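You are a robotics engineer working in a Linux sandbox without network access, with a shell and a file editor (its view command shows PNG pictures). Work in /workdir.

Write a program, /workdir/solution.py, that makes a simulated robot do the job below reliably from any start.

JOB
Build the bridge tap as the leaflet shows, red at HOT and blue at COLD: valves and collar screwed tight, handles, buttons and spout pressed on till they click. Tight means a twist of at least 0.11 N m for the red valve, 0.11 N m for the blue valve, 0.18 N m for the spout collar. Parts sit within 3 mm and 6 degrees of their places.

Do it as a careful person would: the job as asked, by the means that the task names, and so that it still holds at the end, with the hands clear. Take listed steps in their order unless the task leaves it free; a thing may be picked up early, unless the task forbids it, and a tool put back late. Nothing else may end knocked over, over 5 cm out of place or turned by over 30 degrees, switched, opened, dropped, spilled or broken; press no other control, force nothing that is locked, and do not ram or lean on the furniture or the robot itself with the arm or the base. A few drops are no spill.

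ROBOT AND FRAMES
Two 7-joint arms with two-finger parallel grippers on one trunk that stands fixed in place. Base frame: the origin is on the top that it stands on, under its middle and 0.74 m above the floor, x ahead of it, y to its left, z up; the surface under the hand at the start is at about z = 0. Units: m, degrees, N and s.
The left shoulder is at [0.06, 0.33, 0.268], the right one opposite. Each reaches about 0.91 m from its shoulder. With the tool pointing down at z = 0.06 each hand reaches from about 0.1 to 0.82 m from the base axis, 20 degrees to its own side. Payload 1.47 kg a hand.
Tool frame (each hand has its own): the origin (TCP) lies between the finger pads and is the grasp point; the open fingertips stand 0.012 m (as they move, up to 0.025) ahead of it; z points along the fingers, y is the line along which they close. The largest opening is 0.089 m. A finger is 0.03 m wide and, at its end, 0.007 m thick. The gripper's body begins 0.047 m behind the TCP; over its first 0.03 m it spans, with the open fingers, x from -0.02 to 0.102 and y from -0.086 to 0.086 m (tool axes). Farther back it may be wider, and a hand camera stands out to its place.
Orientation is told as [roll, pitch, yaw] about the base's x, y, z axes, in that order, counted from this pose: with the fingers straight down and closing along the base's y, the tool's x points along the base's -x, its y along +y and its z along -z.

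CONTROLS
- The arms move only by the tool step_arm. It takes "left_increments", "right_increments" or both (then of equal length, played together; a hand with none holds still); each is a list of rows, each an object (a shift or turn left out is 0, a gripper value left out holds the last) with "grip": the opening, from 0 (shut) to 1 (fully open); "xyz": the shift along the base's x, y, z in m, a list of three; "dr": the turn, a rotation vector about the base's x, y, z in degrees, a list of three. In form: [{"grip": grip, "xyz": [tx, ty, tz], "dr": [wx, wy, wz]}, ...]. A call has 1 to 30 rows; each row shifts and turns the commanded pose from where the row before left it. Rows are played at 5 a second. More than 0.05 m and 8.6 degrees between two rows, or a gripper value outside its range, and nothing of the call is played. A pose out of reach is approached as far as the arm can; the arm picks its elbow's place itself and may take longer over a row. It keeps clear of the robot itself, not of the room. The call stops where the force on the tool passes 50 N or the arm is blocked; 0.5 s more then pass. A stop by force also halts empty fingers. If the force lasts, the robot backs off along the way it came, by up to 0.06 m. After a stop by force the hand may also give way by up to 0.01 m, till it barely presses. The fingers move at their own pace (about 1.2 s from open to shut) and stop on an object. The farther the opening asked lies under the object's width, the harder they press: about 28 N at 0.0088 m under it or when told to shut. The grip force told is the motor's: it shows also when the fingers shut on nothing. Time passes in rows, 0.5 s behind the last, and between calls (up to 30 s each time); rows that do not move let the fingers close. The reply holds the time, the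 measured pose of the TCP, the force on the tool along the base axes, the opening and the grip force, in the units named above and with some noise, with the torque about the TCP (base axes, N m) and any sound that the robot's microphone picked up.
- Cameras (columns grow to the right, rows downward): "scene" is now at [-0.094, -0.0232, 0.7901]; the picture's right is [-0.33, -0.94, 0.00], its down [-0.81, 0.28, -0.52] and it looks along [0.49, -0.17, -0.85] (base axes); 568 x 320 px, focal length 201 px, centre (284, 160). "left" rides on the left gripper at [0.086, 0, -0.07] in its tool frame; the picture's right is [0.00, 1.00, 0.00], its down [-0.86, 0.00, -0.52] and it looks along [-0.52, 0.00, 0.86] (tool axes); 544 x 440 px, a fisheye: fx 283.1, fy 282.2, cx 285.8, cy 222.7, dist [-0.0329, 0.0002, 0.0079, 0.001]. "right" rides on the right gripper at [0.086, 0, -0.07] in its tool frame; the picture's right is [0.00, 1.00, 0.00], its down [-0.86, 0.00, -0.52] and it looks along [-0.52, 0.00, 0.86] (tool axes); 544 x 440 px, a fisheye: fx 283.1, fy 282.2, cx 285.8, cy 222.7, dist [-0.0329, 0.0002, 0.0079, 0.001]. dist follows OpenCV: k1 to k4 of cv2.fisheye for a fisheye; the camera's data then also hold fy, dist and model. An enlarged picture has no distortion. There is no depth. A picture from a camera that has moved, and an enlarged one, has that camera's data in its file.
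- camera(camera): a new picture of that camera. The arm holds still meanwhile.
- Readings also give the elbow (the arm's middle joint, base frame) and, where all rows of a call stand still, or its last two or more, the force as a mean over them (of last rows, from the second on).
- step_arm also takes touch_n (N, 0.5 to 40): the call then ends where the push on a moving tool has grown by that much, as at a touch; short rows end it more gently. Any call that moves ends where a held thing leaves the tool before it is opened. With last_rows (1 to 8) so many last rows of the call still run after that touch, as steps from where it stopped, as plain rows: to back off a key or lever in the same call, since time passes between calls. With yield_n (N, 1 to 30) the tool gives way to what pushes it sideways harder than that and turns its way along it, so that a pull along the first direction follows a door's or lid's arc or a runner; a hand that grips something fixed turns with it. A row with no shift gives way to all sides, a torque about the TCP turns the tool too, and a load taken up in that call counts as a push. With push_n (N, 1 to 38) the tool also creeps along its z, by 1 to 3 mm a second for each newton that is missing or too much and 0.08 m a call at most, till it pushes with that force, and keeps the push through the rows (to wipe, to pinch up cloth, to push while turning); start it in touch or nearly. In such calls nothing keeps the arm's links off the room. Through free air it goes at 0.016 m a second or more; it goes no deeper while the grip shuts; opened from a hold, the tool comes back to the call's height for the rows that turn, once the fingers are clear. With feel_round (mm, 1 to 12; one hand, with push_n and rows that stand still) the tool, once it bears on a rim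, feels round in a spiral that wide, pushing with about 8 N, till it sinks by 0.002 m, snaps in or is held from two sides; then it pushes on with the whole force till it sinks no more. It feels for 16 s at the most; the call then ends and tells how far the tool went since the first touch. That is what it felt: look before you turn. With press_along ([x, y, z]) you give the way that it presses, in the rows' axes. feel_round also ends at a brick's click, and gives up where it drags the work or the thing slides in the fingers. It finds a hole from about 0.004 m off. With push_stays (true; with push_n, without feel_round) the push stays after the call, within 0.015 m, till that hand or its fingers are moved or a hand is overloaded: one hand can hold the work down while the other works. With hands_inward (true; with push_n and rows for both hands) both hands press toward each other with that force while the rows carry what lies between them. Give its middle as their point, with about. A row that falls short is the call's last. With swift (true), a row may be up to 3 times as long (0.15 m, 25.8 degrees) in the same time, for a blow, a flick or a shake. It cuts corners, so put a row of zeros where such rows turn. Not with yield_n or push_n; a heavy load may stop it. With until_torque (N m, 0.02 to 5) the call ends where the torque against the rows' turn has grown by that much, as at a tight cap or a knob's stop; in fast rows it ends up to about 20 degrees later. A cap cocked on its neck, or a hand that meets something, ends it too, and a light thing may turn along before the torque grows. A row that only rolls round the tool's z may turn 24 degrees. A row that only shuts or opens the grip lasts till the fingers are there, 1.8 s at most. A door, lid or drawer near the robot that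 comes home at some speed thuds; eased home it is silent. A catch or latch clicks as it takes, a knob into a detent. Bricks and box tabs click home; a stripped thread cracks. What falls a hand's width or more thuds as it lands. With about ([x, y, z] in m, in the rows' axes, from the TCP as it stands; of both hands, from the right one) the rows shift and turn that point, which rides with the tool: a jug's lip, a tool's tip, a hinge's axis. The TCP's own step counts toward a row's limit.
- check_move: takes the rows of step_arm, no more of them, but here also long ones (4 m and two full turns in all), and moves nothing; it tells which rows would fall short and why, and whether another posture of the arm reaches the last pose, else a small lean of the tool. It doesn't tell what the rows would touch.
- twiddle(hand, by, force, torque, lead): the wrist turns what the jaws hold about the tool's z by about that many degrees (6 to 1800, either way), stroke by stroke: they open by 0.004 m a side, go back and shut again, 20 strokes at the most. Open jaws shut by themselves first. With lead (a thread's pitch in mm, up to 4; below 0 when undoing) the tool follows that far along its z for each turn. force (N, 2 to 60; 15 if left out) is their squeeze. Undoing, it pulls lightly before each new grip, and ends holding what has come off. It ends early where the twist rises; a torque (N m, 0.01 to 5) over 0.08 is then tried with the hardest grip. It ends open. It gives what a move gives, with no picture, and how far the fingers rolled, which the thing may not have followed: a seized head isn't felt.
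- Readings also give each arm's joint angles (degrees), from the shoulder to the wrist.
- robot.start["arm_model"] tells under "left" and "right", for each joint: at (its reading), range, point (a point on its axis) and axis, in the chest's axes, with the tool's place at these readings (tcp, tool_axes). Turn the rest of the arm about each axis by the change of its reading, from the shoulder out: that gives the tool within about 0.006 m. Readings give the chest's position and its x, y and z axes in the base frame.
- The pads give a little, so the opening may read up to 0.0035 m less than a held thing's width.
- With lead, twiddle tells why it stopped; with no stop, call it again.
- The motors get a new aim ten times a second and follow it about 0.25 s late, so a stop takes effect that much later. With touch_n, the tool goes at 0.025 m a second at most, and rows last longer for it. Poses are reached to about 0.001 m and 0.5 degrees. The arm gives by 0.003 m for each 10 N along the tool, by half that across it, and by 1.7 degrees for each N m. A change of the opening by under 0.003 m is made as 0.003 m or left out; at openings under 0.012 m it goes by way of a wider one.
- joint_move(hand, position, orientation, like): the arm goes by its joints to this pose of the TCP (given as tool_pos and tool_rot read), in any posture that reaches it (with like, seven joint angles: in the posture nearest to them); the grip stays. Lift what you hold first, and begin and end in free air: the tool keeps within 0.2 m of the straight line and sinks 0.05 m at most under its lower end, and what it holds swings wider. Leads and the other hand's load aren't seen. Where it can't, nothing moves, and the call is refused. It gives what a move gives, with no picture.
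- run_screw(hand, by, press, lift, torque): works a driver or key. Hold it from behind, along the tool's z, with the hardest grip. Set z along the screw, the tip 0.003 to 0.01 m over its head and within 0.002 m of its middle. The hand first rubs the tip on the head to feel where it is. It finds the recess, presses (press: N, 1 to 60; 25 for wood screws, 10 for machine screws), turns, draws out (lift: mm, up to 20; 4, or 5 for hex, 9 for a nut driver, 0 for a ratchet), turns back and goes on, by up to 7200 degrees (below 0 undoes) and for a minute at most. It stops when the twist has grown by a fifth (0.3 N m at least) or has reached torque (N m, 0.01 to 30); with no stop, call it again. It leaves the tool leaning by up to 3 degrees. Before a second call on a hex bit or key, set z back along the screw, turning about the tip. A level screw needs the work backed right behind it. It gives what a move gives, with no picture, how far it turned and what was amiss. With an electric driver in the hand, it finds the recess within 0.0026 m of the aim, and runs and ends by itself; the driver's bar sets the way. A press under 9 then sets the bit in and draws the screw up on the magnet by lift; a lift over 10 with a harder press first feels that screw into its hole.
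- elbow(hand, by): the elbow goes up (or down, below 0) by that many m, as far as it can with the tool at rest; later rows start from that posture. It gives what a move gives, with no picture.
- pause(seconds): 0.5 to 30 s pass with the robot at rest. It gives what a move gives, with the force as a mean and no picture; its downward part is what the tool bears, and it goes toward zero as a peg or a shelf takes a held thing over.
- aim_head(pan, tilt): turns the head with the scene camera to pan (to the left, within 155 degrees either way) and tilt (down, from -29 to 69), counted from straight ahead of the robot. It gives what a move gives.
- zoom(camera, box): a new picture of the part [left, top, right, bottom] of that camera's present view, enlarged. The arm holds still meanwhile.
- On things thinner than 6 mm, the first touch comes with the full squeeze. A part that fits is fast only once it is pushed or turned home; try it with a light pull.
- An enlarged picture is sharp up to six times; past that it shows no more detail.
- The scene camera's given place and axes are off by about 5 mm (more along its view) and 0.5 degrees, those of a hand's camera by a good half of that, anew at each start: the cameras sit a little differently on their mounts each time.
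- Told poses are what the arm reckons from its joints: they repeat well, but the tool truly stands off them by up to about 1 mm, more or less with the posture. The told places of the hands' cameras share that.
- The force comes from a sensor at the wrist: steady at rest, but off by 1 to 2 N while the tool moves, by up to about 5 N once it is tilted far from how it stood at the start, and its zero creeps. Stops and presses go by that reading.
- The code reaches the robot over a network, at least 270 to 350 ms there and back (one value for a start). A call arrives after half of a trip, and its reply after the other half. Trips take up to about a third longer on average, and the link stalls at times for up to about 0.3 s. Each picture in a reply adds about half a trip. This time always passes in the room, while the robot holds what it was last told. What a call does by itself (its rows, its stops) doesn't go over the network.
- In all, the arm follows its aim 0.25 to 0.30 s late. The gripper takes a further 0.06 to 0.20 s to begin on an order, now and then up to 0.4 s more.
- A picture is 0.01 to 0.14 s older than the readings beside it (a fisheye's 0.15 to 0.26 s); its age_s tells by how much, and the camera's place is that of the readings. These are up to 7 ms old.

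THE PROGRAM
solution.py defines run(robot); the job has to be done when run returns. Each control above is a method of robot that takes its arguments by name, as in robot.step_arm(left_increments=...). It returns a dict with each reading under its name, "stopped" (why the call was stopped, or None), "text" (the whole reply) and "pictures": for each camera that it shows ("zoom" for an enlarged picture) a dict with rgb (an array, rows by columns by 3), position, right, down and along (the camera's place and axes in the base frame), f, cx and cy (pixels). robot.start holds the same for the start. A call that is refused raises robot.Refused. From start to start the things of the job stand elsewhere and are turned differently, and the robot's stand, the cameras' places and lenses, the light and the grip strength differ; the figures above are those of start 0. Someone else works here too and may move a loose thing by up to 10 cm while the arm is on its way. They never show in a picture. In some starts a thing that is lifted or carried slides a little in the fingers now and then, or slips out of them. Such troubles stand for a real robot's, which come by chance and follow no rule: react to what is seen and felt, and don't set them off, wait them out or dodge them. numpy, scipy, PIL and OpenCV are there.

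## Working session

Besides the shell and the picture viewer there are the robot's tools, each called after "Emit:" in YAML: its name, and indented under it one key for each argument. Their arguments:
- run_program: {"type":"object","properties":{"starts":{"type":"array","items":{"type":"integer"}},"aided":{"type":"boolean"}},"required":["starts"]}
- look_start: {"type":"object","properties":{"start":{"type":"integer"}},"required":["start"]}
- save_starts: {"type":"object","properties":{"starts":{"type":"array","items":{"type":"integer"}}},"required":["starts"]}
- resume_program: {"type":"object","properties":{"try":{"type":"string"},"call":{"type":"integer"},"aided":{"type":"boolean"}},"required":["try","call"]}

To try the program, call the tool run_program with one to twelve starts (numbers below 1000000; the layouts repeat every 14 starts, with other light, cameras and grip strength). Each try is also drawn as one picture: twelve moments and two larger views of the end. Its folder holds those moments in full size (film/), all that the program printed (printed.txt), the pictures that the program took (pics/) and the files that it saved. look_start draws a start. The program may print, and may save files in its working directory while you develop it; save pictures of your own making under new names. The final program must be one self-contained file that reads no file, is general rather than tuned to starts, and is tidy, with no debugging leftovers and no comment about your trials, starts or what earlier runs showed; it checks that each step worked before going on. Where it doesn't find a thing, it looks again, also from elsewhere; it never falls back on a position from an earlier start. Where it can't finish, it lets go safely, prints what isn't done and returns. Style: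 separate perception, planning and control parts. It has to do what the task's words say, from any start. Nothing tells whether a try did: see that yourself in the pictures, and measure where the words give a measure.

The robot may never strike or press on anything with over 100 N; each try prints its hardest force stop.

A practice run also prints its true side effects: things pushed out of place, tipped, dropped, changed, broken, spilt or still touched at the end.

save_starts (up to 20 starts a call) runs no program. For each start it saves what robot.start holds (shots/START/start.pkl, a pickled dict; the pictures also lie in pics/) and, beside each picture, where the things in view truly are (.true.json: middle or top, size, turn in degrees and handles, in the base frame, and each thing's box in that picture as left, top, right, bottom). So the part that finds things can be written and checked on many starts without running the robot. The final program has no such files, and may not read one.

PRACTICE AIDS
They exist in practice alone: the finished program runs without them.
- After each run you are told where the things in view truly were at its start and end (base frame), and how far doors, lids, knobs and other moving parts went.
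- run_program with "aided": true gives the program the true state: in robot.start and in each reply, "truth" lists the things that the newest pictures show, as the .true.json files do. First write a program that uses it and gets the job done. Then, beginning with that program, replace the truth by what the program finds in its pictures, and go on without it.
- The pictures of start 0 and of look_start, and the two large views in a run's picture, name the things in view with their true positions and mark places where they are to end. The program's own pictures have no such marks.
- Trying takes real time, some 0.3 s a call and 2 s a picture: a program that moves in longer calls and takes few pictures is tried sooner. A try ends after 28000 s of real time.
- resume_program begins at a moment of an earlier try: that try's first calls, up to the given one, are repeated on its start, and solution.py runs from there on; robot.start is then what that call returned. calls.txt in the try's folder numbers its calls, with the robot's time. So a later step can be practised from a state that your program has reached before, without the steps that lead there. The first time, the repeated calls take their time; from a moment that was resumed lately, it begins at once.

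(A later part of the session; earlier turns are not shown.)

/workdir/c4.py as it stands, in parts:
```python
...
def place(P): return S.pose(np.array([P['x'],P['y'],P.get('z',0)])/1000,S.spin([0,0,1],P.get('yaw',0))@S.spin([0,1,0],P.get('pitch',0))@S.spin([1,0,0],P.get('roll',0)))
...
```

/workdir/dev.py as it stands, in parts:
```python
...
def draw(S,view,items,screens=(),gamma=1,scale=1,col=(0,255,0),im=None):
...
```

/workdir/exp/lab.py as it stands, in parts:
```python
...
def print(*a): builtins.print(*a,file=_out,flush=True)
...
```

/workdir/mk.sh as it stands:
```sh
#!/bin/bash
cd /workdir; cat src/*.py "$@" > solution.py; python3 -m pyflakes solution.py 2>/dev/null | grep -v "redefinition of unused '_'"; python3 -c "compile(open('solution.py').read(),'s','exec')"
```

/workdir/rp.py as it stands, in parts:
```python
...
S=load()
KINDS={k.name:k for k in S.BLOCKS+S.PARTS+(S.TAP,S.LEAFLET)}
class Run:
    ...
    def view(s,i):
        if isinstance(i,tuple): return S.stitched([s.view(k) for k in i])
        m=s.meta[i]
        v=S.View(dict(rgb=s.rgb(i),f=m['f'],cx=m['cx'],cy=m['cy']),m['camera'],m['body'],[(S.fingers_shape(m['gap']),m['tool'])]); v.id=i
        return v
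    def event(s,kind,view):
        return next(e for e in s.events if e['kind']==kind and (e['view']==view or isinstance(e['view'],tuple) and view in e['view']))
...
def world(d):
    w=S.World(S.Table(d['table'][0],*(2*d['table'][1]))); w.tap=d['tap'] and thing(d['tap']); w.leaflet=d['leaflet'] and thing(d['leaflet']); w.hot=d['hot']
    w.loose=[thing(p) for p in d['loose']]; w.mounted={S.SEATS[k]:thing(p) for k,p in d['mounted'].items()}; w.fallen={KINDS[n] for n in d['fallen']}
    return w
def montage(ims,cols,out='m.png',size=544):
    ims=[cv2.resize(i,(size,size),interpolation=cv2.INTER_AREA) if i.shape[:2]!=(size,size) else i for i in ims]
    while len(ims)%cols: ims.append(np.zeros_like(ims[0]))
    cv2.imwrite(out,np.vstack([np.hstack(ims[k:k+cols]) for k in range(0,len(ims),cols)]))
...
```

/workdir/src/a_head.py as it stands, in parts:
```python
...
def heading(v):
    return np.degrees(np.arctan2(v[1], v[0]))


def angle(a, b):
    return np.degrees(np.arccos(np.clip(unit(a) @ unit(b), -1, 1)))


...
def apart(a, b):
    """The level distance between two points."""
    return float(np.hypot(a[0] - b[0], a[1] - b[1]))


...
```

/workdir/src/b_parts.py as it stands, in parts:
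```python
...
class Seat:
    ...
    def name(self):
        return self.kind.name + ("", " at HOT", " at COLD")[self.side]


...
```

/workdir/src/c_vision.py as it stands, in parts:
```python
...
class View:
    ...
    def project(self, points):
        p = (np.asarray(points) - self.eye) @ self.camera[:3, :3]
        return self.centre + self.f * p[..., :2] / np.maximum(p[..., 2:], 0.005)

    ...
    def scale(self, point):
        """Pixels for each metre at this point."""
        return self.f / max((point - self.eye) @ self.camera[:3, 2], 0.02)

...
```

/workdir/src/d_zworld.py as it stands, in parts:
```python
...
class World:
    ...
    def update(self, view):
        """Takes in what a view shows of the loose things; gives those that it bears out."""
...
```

```bash
cd /workdir && cat exp/debug.py; cat rp.py; cat ed.py; cat lg.sh mv.sh
```

```text
# ---- development logging (not part of the final program) ----
import pickle, time, builtins, traceback
np.set_printoptions(precision=4, suppress=True, linewidth=220)
_out = open('out.txt', 'w'); _D = dict(views=[], events=[], link=None, zooms=0)
def _log(*a): builtins.print('%6.1f' % (_D['link'].readings['t'] if _D['link'] else 0), *a, file=_out, flush=True)
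def _mm(v): return '[' + ' '.join('%.1f' % (1000 * x) for x in np.ravel(v)) + ']'
def _step(a, b): d = difference(a, b); return _mm(d[:3]) + '[' + ' '.join('%.1f' % x for x in np.degrees(d[3:])) + ']'
def _pack(t): return (t.kind.name, t.place.copy(), t.trust)
def _state(w): return dict(table=(w.table.place, w.table.half), tap=w.tap and _pack(w.tap), leaflet=w.leaflet and _pack(w.leaflet), hot=w.hot, loose=[_pack(t) for t in w.loose], mounted={SEATS.index(s): _pack(t) for s, t in w.mounted.items()}, fallen=[k.name for k in w.fallen])
def _event(kind, **k): _D['events'].append(dict(kind=kind, t=_D['link'].readings['t'], **k))
def _wrap(owner, name):
    def deco(f):
        old = getattr(owner, name) if owner else globals()[name]
        new = lambda *a, **k: f(old, *a, **k)
        setattr(owner, name, new) if owner else globals().__setitem__(name, new)
    return deco
_calls = open('moves.txt', 'w')
@_wrap(Link, 'call')
def _(old, s, name, **k):
    _D['link'] = s; _D['n'] = _D.get('n', 0) + 1
    try: r = old(s, name, **k)
    except Refusal as e: _log('REFUSED', str(e)[:200]); raise
    if name == 'zoom': _D['zooms'] += 1
    elif name == 'camera': pass
    else:
        h = k.get('hand') or ('left' if 'left_increments' in k else 'right'); rows = k.get(h + '_increments')
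        builtins.print(_D['n'], r['t'], name[:4], h[0], (len(rows), {a: np.round(b, 4).tolist() for a, b in rows[0].items()}) if rows else np.round(k.get('like', [])), {a: b for a, b in k.items() if a in ('touch_n', 'until_torque', 'feel_round', 'push_n')} or '', '|', r[h + '_tool_pos'], r[h + '_tool_rot'], 'lag', _step(next(x for x in s.hands if x.side == h).tool, next(x for x in s.hands if x.side == h).target), 'F', r[h + '_contact_force'], 'M', r[h + '_moment'], r[h + '_finger_gap'], r[h + '_grasp_force'], np.round(r[h + '_joint angles']), r.get('heard') or '', (r['stopped'] or '')[:150], file=_calls, flush=True)
        if r.get('heard'): _log('   heard', r['heard'], 'F', r[h + '_contact_force'])
        if r['stopped'] and not any(w in r['stopped'] for w in ('as was asked', 'push on')): _log('   stopped', _D['n'], r['stopped'][:170])
    return r
@_wrap(Hand, 'zoom')
def _(old, s, *a):
    v = old(s, *a); v.id = _D['zooms']
    _D['views'].append(dict(id=v.id, f=v.f, cx=v.centre[0] + .5, cy=v.centre[1] + .5, camera=v.camera, body=v.body, tool=v.screens[0][1], gap=s.gap, hand=s.side, t=s.link.readings['t'])); return v
@_wrap(None, 'stitched')
def _(old, views): v = old(views); v.id = tuple(x.id for x in views); return v
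@_wrap(None, 'true_mount')
def _(old, mount, shots): m, share = old(mount, shots); _log('mount', _step(m, mount), '%.2f' % share); return m, share
@_wrap(World, 'find_fixtures')
def _(old, w, views): old(w, views); _log('fixtures', w.tap and (_mm(w.tap.place[:2, 3]), round(heading(w.tap.place[:3, 0]), 1), w.hot), w.leaflet and _mm(w.leaflet.place[:2, 3]))
@_wrap(World, 'update')
def _(old, w, view):
    _event('update', view=view.id, world=_state(w)); t = time.process_time(); won = old(w, view)
    _log(' view', view.id, '%.1fs' % (time.process_time() - t), ', '.join('%s%s %.2f' % (t.kind.name.replace('index ', '').replace('swan neck ', ''), '' if usual(t) else '(fallen)', t.trust) for t in won), '| missing', [k.name for k in w.missing()] or ''); return won
@_wrap(None, 'in_fingers')
def _(old, view, thing, tool):
    _event('held', view=view.id, thing=_pack(thing)); new, share = old(view, thing, tool)
    _log('  held', view.id, _step(inverse(tool) @ new.place, inverse(tool) @ thing.place), '%.2f' % share); return new, share
@_wrap(World, 'align')
def _(old, w, view, seat, screens=()):
    _event('align', view=view.id, world=_state(w), seat=SEATS.index(seat), screens=[p for _, p in screens]); a = w.seat_pose(seat, 0); rise, share = old(w, view, seat, screens)
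    _log('  align', view.id, _mm((w.seat_pose(seat, 0) - a)[:2, 3]), '->', _mm(w.seat_pose(seat, 0)[:2, 3]), 'yaw %.2f rise %.1f share %.2f' % (heading(w.tap.place[:3, 0]), rise * 1000, share)); return rise, share
@_wrap(World, 'on_seat')
def _(old, w, view, seat, rise):
    _event('on_seat', view=view.id, world=_state(w), seat=SEATS.index(seat), rise=rise); _D['sup'] = []; t = old(w, view, seat, rise)
    _log('  on_seat', view.id, _step(t.place, w.seat_pose(seat, seat.home)) if t else None, ' '.join('%.2f' % s for s in _D['sup'])); return t
@_wrap(World, 'best_on_seat')
def _(old, *a): t, s = old(*a); _D['sup'].append(s); return t, s
@_wrap(World, 'bareness')
def _(old, *a): s = old(*a); _D['sup'].append(s); return s
@_wrap(Step, 'do')
def _(old, f): _D['world'] = f.world; _D['seat'] = f.seat; _log('=====', f.seat.name, 'call', _D['n']); return old(f)
@_wrap(Step, 'choose')
def _(old, f, thing):
    t = time.process_time(); h, tr, d = old(f, thing)
    if h is None: _log(' NO PLAN', _mm(thing.middle), '%.1fs' % (time.process_time() - t))
    else: _log(' plan', _mm(thing.middle), 'tilt %.0f' % angle(thing.place[:3, 2], UP), h.side, 'direct' if d else 'RELAY>%.0f' % angle(tr.goals[0, :3, 2], UP), 'cost %.1f gap %.1f lean %.0f/%.0f' % (tr.cost, tr.gap * 1000, angle((thing.place @ tr.grasp)[:3, 2], -UP), angle(tr.grasp[:3, 2], -UP)), '%.1fs' % (time.process_time() - t))
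    return h, tr, d
@_wrap(Porter, 'found_again')
def _(old, f, h, thing):
    seen = old(f, h, thing); seen or _log(' NOT THERE'); return seen
@_wrap(Porter, 'as_planned')
def _(old, f, h, seen, thing, tr):
    ok = old(f, h, seen, thing, tr); _log(' again' if ok else ' NOT AS PLANNED', _step(seen.place, thing.place)); return ok
@_wrap(Porter, 'pick')
def _(old, f, h, thing, tr): old(f, h, thing, tr); _log(' picked gap', h.gap, h.reading('grasp_force'))
@_wrap(World, 'read_labels')
def _(old, w, views): old(w, views); _log('labels', w.hot)
@_wrap(Hand, 'lower')
def _(old, h, depth):
    z, a, n = h.force, h.held.place[:3, 3], _D['n']; ok = old(h, depth); b = h.held.place[:3, 3]; c = (h.tool @ h.mount)[:3, 3]
    _log(' lower' if ok else ' STUCK', h.side[0], 'steps', _D['n'] - n - 1, 'foot', _mm(b), 'off', _mm((b - _D['world'].seat_pose(_D['seat'], _D['seat'].carried)[:3, 3]) @ spin(UP, heading(b - c))), 'F', np.round((h.force - z) @ spin(UP, heading(b - c)), 1)); return ok
@_wrap(Hand, 'press')
def _(old, h, zero):
    n, a = h.link.clicks, h.tool[:3, 3]; ok = old(h, zero); _log(' pressed' if h.link.clicks > n else ' NO CLICK' if ok else ' NO TOUCH', 'from z', _mm(a[2]), 'by', _mm(h.tool[:3, 3] - a)); return ok
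@_wrap(Hand, 'swing')
def _(old, h, q):
    ok = old(h, q)
    if not ok: _log('STRAYED', h.side, np.round(q), np.round(h.joints))
    return ok
@_wrap(Space, 'route')
def _(old, s, a, b, rng):
    t = time.process_time(); way = old(s, a, b, rng); t = time.process_time() - t
    if way is None or t > 3: _log('NOWAY' if way is None else ' slow route', np.round(a), np.round(b), '%.1fs' % t, s.clearance(np.array([a, b])))
    return way
@_wrap(Step, 'stroke')
def _(old, f, h, stroke):
    went = old(f, h, stroke)
    if f.tight: _log(' tight after %.0f' % f.screwed, 'M', h.reading('moment'), 'F', h.force, h.gap, h.side)
    return went
@_wrap(Porter, 'recover')
def _(old, f):
    import sys; e = sys.exc_info(); _log('TROUBLE', e[1], [x.name for x in traceback.extract_tb(e[2]) if x.name not in ('_', '<lambda>')], 'call', _D['n']); _D['troubles'] = _D.get('troubles', 0) + 1
    if _D['troubles'] > 8: raise SystemError('too many troubles')
    return old(f)
_run = run
def run(robot):
    try: _run(robot)
    except Exception: _log(traceback.format_exc()); builtins.print('CRASH', traceback.format_exc()[-300:])
    finally:
        _log('END troubles', _D.get('troubles', 0), 'MB', __import__('resource').getrusage(0).ru_maxrss // 1024, 'cpu %.0f' % time.process_time()); pickle.dump(dict(views=_D['views'], events=_D['events']), open('log.pkl', 'wb'))
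"""offline replay of a run's views"""
import glob,pickle,numpy as np,cv2,sys,os,re
from PIL import Image
from dev import *
S=load()
KINDS={k.name:k for k in S.BLOCKS+S.PARTS+(S.TAP,S.LEAFLET)}
class Run:
    def __init__(s,name):
        s.dir=sorted(glob.glob('/workdir/runs/*%s'%name))[-1] if not os.path.isdir('/workdir/runs/'+name) else '/workdir/runs/'+name
        d=pickle.load(open(s.dir+'/log.pkl','rb')); s.meta={v['id']:v for v in d['views']}; s.events=d['events']
        s.pics=sorted(glob.glob(s.dir+'/pics/*_zoom.png'),key=lambda f:int(os.path.basename(f).split('_')[0]))
    def rgb(s,i):
        f=s.dir+'/v%03d.jpg'%i
        return np.array(Image.open(f if os.path.exists(f) else s.pics[i-1]).convert('RGB'))
    def view(s,i):
        if isinstance(i,tuple): return S.stitched([s.view(k) for k in i])
        m=s.meta[i]
        v=S.View(dict(rgb=s.rgb(i),f=m['f'],cx=m['cx'],cy=m['cy']),m['camera'],m['body'],[(S.fingers_shape(m['gap']),m['tool'])]); v.id=i
        return v
    def event(s,kind,view):
        return next(e for e in s.events if e['kind']==kind and (e['view']==view or isinstance(e['view'],tuple) and view in e['view']))
def thing(p): return S.Thing(KINDS[p[0]],p[1].copy(),p[2])
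def world(d):
    w=S.World(S.Table(d['table'][0],*(2*d['table'][1]))); w.tap=d['tap'] and thing(d['tap']); w.leaflet=d['leaflet'] and thing(d['leaflet']); w.hot=d['hot']
    w.loose=[thing(p) for p in d['loose']]; w.mounted={S.SEATS[k]:thing(p) for k,p in d['mounted'].items()}; w.fallen={KINDS[n] for n in d['fallen']}
    return w
def montage(ims,cols,out='m.png',size=544):
    ims=[cv2.resize(i,(size,size),interpolation=cv2.INTER_AREA) if i.shape[:2]!=(size,size) else i for i in ims]
    while len(ims)%cols: ims.append(np.zeros_like(ims[0]))
    cv2.imwrite(out,np.vstack([np.hstack(ims[k:k+cols]) for k in range(0,len(ims),cols)]))
def show(r,i,overlay=True):
    ev=[e for e in r.events if e['view']==i or isinstance(e['view'],tuple) and i in e['view']]
    v=r.view(ev[0]['view'] if ev else i); im=draw(S,v,[],gamma=0.8); held=[]
    for e in ev if overlay else []:
        if e['kind']=='held':
            t,sh=S.in_fingers(v,thing(e['thing']),v.screens[0][1]); held=[t.screen]; draw(S,v,[t.screen],col=(255,255,0),im=im)
        if e['kind']=='align':
            w=world(e['world']); seat=S.SEATS[e['seat']]; sc=[(seat.kind.shape,p) for p in e['screens']]
            z,_=w.align(v,seat,sc); bb=[(t.kind.shape,S.raised(t.place,z)) for t in w.built]; draw(S,v,bb,bb+sc,im=im)
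        if e['kind']=='on_seat':
            w=world(e['world']); t=w.on_seat(v,S.SEATS[e['seat']],e['rise']); draw(S,v,[t.screen] if t else [],[x.screen for x in w.built],col=(255,0,255),im=im)
        if e['kind']=='update':
            w=world(e['world']); draw(S,v,[t.screen for t in w.loose],col=(0,0,255),im=im); won=w.update(v); draw(S,v,[t.screen for t in won+w.fixed],im=im)
    cv2.putText(im,str(i),(5,20),0,0.7,(0,255,255),2)
    return im
if __name__=='__main__':
    a=sys.argv[1:]; plain='-p' in a; a=[x for x in a if x!='-p']; ims=[]
    for x in a:
        if not x.isdigit(): r=Run(x)
        else: ims.append(show(r,int(x),not plain))
    montage(ims,min(3,len(ims)) if len(ims)!=4 else 2)
import os
def path(f): return f if f.startswith('/') else '/workdir/'+f if '/' in f else '/workdir/src/'+f
def sub(f,a,b,n=1):
    f=path(f); s=open(f).read(); assert s.count(a)>=1,(f,a); open(f,'w').write(s.replace(a,b) if n==0 else s.replace(a,b,n))
def between(f,a,b,new):
    f=path(f); s=open(f).read(); i=s.index(a); j=s.index(b,i+1) if b else len(s); open(f,'w').write(s[:i]+new+s[j:])
#!/bin/bash
# lg.sh run_start [pattern to keep] : compact log
grep -E "${2:-=====|TROUBLE|STUCK|lower|plan|NOT |NO CLICK|tight|STRAYED|NOWAY|REFUSED|stopped|END|Error}" /workdir/runs/$1/out.txt | sed "s/  */ /g;s/'//g;s/, /,/g" | cut -c1-${W:-170}
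#!/bin/bash
# mv.sh run_start from to : compact moves
awk -v a=$2 -v b=$3 '$1>=a && $1<=b' /workdir/runs/$1/moves.txt | sed -E "s/'//g; s/, dr: \[-?0.0, -?0.0, -?0.0\]//; s/\[ *-?[0-9]+\. +-?[0-9]+\..*\] +(stopped|$|snap|thud)/\1/; s/, /,/g; s/\b0\.([0-9])/.\1/g; s/  */ /g; s/stopped in row/ROW/; s/ hand\)//; s/the force on the tool//" | cut -c1-${W:-230}
```

```bash
cd /workdir && cat dev.py && ./mk.sh exp/debug.py && cat > t34.py <<'E'
from rp import *
import time
ims=[]
for n in (1,2,3,8,9,10,12):
    r=Run('029_start%d'%n)
    for e in r.events:
        if e['kind']!='fallen': continue
        t=e['truth']; c=np.array(t['centre']); k=KINDS[e['name']]
        print(n,e['view'],e['name'],'tilt',t.get('tilt'),'yaw',t.get('yaw'),np.round(c*1000))
        out=[]
        for i in e['view']:
            w=world(e['world']); v=r.view(i); won=w.update(v)
            near=[x for x in won if S.apart(x.middle,c)<0.03]
            out.append(';'.join('%s t%.0f y%.0f d%.1f %.2f'%(x.kind.name[-6:],S.angle(x.place[:3,2],S.UP),S.heading(x.place[:3,2]),1000*S.apart(x.middle,c),x.trust) for x in near) or '-')
        print('     ',' | '.join(out))
E
export OMP_NUM_THREADS=1 OPENBLAS_NUM_THREADS=1; time python3 t34.py
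```

```text
import glob,pickle,numpy as np,cv2,sys,os
def load(*names):
    g={'__name__':'sol'}; 
    import types; m=types.ModuleType('sol'); sys.modules['sol']=m
    for f in sorted(glob.glob('/workdir/src/*.py')):
        if not names or os.path.basename(f)[0] in names:
            exec(compile(open(f).read(),f,'exec'),m.__dict__)
    return m
def told(p):
    T=np.eye(4);R=np.column_stack([p['right'],p['down'],p['along']]);u,_,v=np.linalg.svd(R);T[:3,:3]=u@v;T[:3,3]=p['position'];return T
from scipy.spatial.transform import Rotation as Rot
def tool(st,h):
    T=np.eye(4);T[:3,:3]=Rot.from_euler('xyz',st[h+'_tool_rot'],degrees=True).as_matrix()@np.diag([-1.,1,-1]);T[:3,3]=st[h+'_tool_pos'];return T
def draw(S,view,items,screens=(),gamma=1,scale=1,col=(0,255,0),im=None):
    if im is None:
        im=(255*np.clip(view.rgb[...,::-1]/255.,0,1)**gamma).astype(np.uint8).copy()
        if scale!=1: im=cv2.resize(im,None,fx=scale,fy=scale,interpolation=cv2.INTER_CUBIC)
    for it in items:
        px=it if isinstance(it,np.ndarray) else S.Trace(view,it[0],it[1],screens,most=1500).pixels(it[1])
        for u in px: cv2.circle(im,tuple((((u+0.5)*scale-0.5)*16).astype(int)),8,col,-1,cv2.LINE_AA,4)
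    return im
1 (19, 20, 21) blue valve tilt 90 yaw 20.0 [123. 246.  12.]
       valve t90 y110 d0.4 1.71 |  valve t90 y110 d0.2 1.72 |  valve t90 y110 d0.8 1.70
1 (29, 30, 31) red index button tilt 90 yaw 72.0 [446. 137.  10.]
      - | - | button t0 y0 d0.5 1.64
1 (34, 35, 36) valve shroud tilt 0 yaw 50.0 [388. -78.  16.]
      shroud t0 y0 d0.7 1.88 | shroud t0 y0 d0.7 1.87 | shroud t0 y0 d0.1 1.88
1 (41, 42, 43) spout collar tilt 0 yaw 144.0 [ 308. -199.   13.]
      collar t0 y0 d1.0 1.63 | collar t0 y0 d1.9 1.82 | collar t0 y0 d2.2 1.82
2 (17, 18, 19) cross handle tilt 0 yaw -141.0 [406.  20.  11.]
      handle t0 y0 d1.4 1.66 | handle t0 y0 d2.4 1.62 | handle t0 y0 d1.9 1.70
2 (22, 23, 24) cross handle tilt 0 yaw 1.0 [348. 327.  11.]
      handle t0 y0 d2.7 1.68 | handle t0 y0 d2.5 1.63 | handle t0 y0 d1.7 1.70
2 (29, 30) red valve tilt 90 yaw -175.0 [61. 37. 12.]
       valve t90 y-85 d0.7 1.61 |  valve t89 y-84 d2.0 1.63
2 (39, 40, 41) red index button tilt 180 yaw -69.0 [334.  -3.   8.]
      button t180 y0 d1.1 1.88 | button t180 y0 d1.0 1.86 | -
2 (49, 50, 51) blue valve tilt 90 yaw -125.0 [ -55. -223.   12.]
       valve t90 y146 d0.5 1.61 |  valve t91 y145 d2.3 1.72 |  valve t90 y145 d2.3 1.60
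2 (54, 55, 56) valve shroud tilt 0 yaw 145.0 [ 410. -433.   16.]
      shroud t0 y0 d2.1 1.88 | shroud t0 y0 d2.2 1.88 | shroud t0 y0 d3.1 1.87
2 (63, 64, 65) blue index button tilt 16 yaw -32.0 [206.  33.  21.]
       block t0 y0 d26.8 1.81;button t0 y0 d4.5 1.85 |  block t0 y0 d27.3 1.78;button t0 y0 d4.7 1.79 | button t0 y0 d5.0 1.81
2 (72, 73, 74) swan neck spout tilt 91 yaw -158.0 [ 327. -601.   12.]
       spout t90 y32 d1.1 1.73 |  spout t90 y31 d1.2 1.63 |  spout t90 y29 d1.0 1.56
3 (28, 29, 30) red valve tilt 90 yaw 74.0 [ 517. -164.   12.]
       valve t90 y-16 d1.6 1.76 |  valve t90 y-16 d0.2 1.73 |  valve t90 y-16 d0.4 1.71
3 (35, 36, 37) blue valve tilt 90 yaw 38.0 [225. -27.  12.]
       valve t91 y-52 d1.6 1.67 |  valve t91 y-52 d1.3 1.71 |  valve t91 y-52 d1.0 1.70
3 (40, 41) cross handle tilt 0 yaw -76.0 [ 39. -64.  11.]
      handle t0 y0 d2.2 1.60 | handle t0 y0 d0.3 1.63
8 (28, 29, 30) blue index button tilt 48 yaw -68.0 [153. -82.   9.]
      button t0 y0 d1.6 1.76 | button t0 y0 d1.4 1.67 | button t54 y35 d0.5 1.62
8 (35, 36, 37) cross handle tilt 0 yaw -90.0 [  -3. -238.   11.]
      handle t0 y0 d0.8 1.66 | handle t0 y0 d0.7 1.64 | handle t0 y0 d2.5 1.68
8 (42, 43, 44) red valve tilt 90 yaw -102.0 [ 213. -144.   12.]
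       valve t89 y167 d4.4 1.70 |  valve t90 y167 d3.1 1.69 |  valve t90 y167 d2.5 1.73
8 (54, 55, 56) spout collar tilt 0 yaw -127.0 [ 478. -502.   13.]
      collar t0 y0 d1.5 1.85 | collar t0 y0 d2.0 1.81 | collar t0 y0 d1.2 1.87
8 (61, 62) blue valve tilt 90 yaw 89.0 [ 115. -261.   12.]
       valve t90 y-2 d2.1 1.69 |  valve t90 y-1 d1.5 1.73
9 (17, 18, 19) cross handle tilt 0 yaw 58.0 [375.  78.  11.]
      handle t0 y0 d0.7 1.61 | handle t0 y0 d1.4 1.61 | handle t0 y0 d2.2 1.68
9 (24, 25, 26) blue valve tilt 0 yaw -55.0 [212.  37.  33.]
       valve t0 y-61 d0.7 1.68 |  valve t0 y147 d0.9 1.72 |  valve t0 y-108 d0.7 1.64
9 (31, 32, 33) blue index button tilt 48 yaw -91.0 [378. -18.   9.]
      button t0 y0 d0.5 1.61 | button t0 y0 d0.1 1.68 | button t54 y-174 d1.1 1.59
10 (17, 18) valve shroud tilt 0 yaw 119.0 [117. -69.  16.]
      shroud t0 y0 d1.0 1.88 | shroud t0 y0 d0.9 1.88
10 (24, 25, 26) nylon bush tilt 180 yaw -7.0 [ 147. -310.   13.]
      n bush t180 y0 d2.3 1.60 | n bush t0 y0 d0.7 0.43 | -
10 (29, 30, 31) valve shroud tilt 180 yaw -168.0 [ 368. -255.   16.]
      shroud t180 y0 d0.5 1.61 | shroud t180 y0 d2.4 1.61 | shroud t180 y0 d2.2 1.58
10 (36, 37, 38) red valve tilt 90 yaw -82.0 [183. 165.  12.]
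       valve t90 y8 d0.4 1.77 |  valve t90 y8 d1.0 1.72 |  valve t90 y8 d1.7 1.76
10 (43, 44, 45) blue valve tilt 90 yaw 54.0 [217. 389.  12.]
       valve t91 y144 d1.4 1.76 |  valve t89 y144 d1.9 1.75 |  valve t90 y144 d0.6 1.71
10 (48, 49, 50) cross handle tilt 180 yaw -101.0 [271. 340.  11.]
      handle t0 y0 d0.7 1.55 | handle t0 y0 d0.8 1.54 | handle t180 y79 d1.5 1.73
10 (53, 54, 55) cross handle tilt 0 yaw 62.0 [409. 352.  11.]
      handle t0 y0 d0.6 1.69 | handle t0 y0 d0.7 1.63 | handle t0 y0 d1.5 1.68
10 (60, 61, 62) spout collar tilt 0 yaw -35.0 [ 204. -319.   13.]
      collar t0 y0 d1.6 1.84 | collar t0 y0 d1.8 1.82 | collar t0 y0 d1.3 1.82
10 (70, 71, 72) red index button tilt 48 yaw -39.0 [ 382. -204.    9.]
      button t0 y0 d0.6 1.74 | button t0 y0 d2.8 1.74 | button t0 y0 d2.3 1.73
12 (25, 26, 27) valve shroud tilt 180 yaw -10.0 [ 151. -228.   16.]
      shroud t180 y0 d0.3 1.57 | shroud t180 y0 d0.1 1.59 | shroud t180 y0 d0.3 1.54
12 (30, 31, 32) cross handle tilt 0 yaw -130.0 [134. 196.  11.]
      handle t0 y0 d0.8 1.65 | handle t0 y0 d0.9 1.64 | handle t0 y0 d0.2 1.62
12 (35, 36, 37) cross handle tilt 0 yaw -95.0 [355. 122.  11.]
      handle t0 y0 d0.7 1.67 | handle t0 y0 d0.8 1.62 | handle t0 y0 d0.3 1.62
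12 (56, 57, 58) nylon bush tilt 81 yaw 28.0 [  98. -512.   14.]
      - | n bush t82 y-147 d7.0 0.26 | -
12 (63, 64, 65) spout collar tilt 0 yaw -84.0 [ 392. -451.   13.]
      collar t0 y0 d1.3 1.79 | collar t0 y0 d1.3 1.82 | collar t0 y0 d1.5 1.82
12 (70, 71, 72) red valve tilt 90 yaw -101.0 [207. -72.  12.]
       valve t90 y169 d1.0 1.66 |  valve t91 y169 d1.0 1.75 |  valve t91 y169 d0.6 1.60
real	1m28.728s
user	1m28.216s
sys	0m0.384s
```

```bash
cd /workdir && cat > t35.py <<'E'
from rp import *
ims=[]
for n,ids in ((1,(29,30,31)),(8,(28,29,30)),(9,(31,32,33)),(10,(70,71,72)),(2,(63,64,65)),(2,(39,40,41)),(10,(24,25,26)),(12,(56,57,58)),(10,(48,49,50)),(10,(29,30,31))):
    r=Run('029_start%d'%n); e=r.event('fallen',ids[0]); c=np.array(e['truth']['centre'])
    for i in ids:
        v=r.view(i); p=v.project(c); h=0.033*v.scale(c)
        im=cv2.getRectSubPix(draw(S,v,[],gamma=0.8),(int(2*h),int(2*h)),tuple(map(float,p))); im=cv2.resize(im,(256,256),interpolation=cv2.INTER_CUBIC)
        cv2.putText(im,'%d:%d'%(n,i),(5,18),0,0.6,(0,255,255),1); ims.append(im)
montage(ims,6,size=256)
E
python3 t35.py
```

```text
(no output)
```

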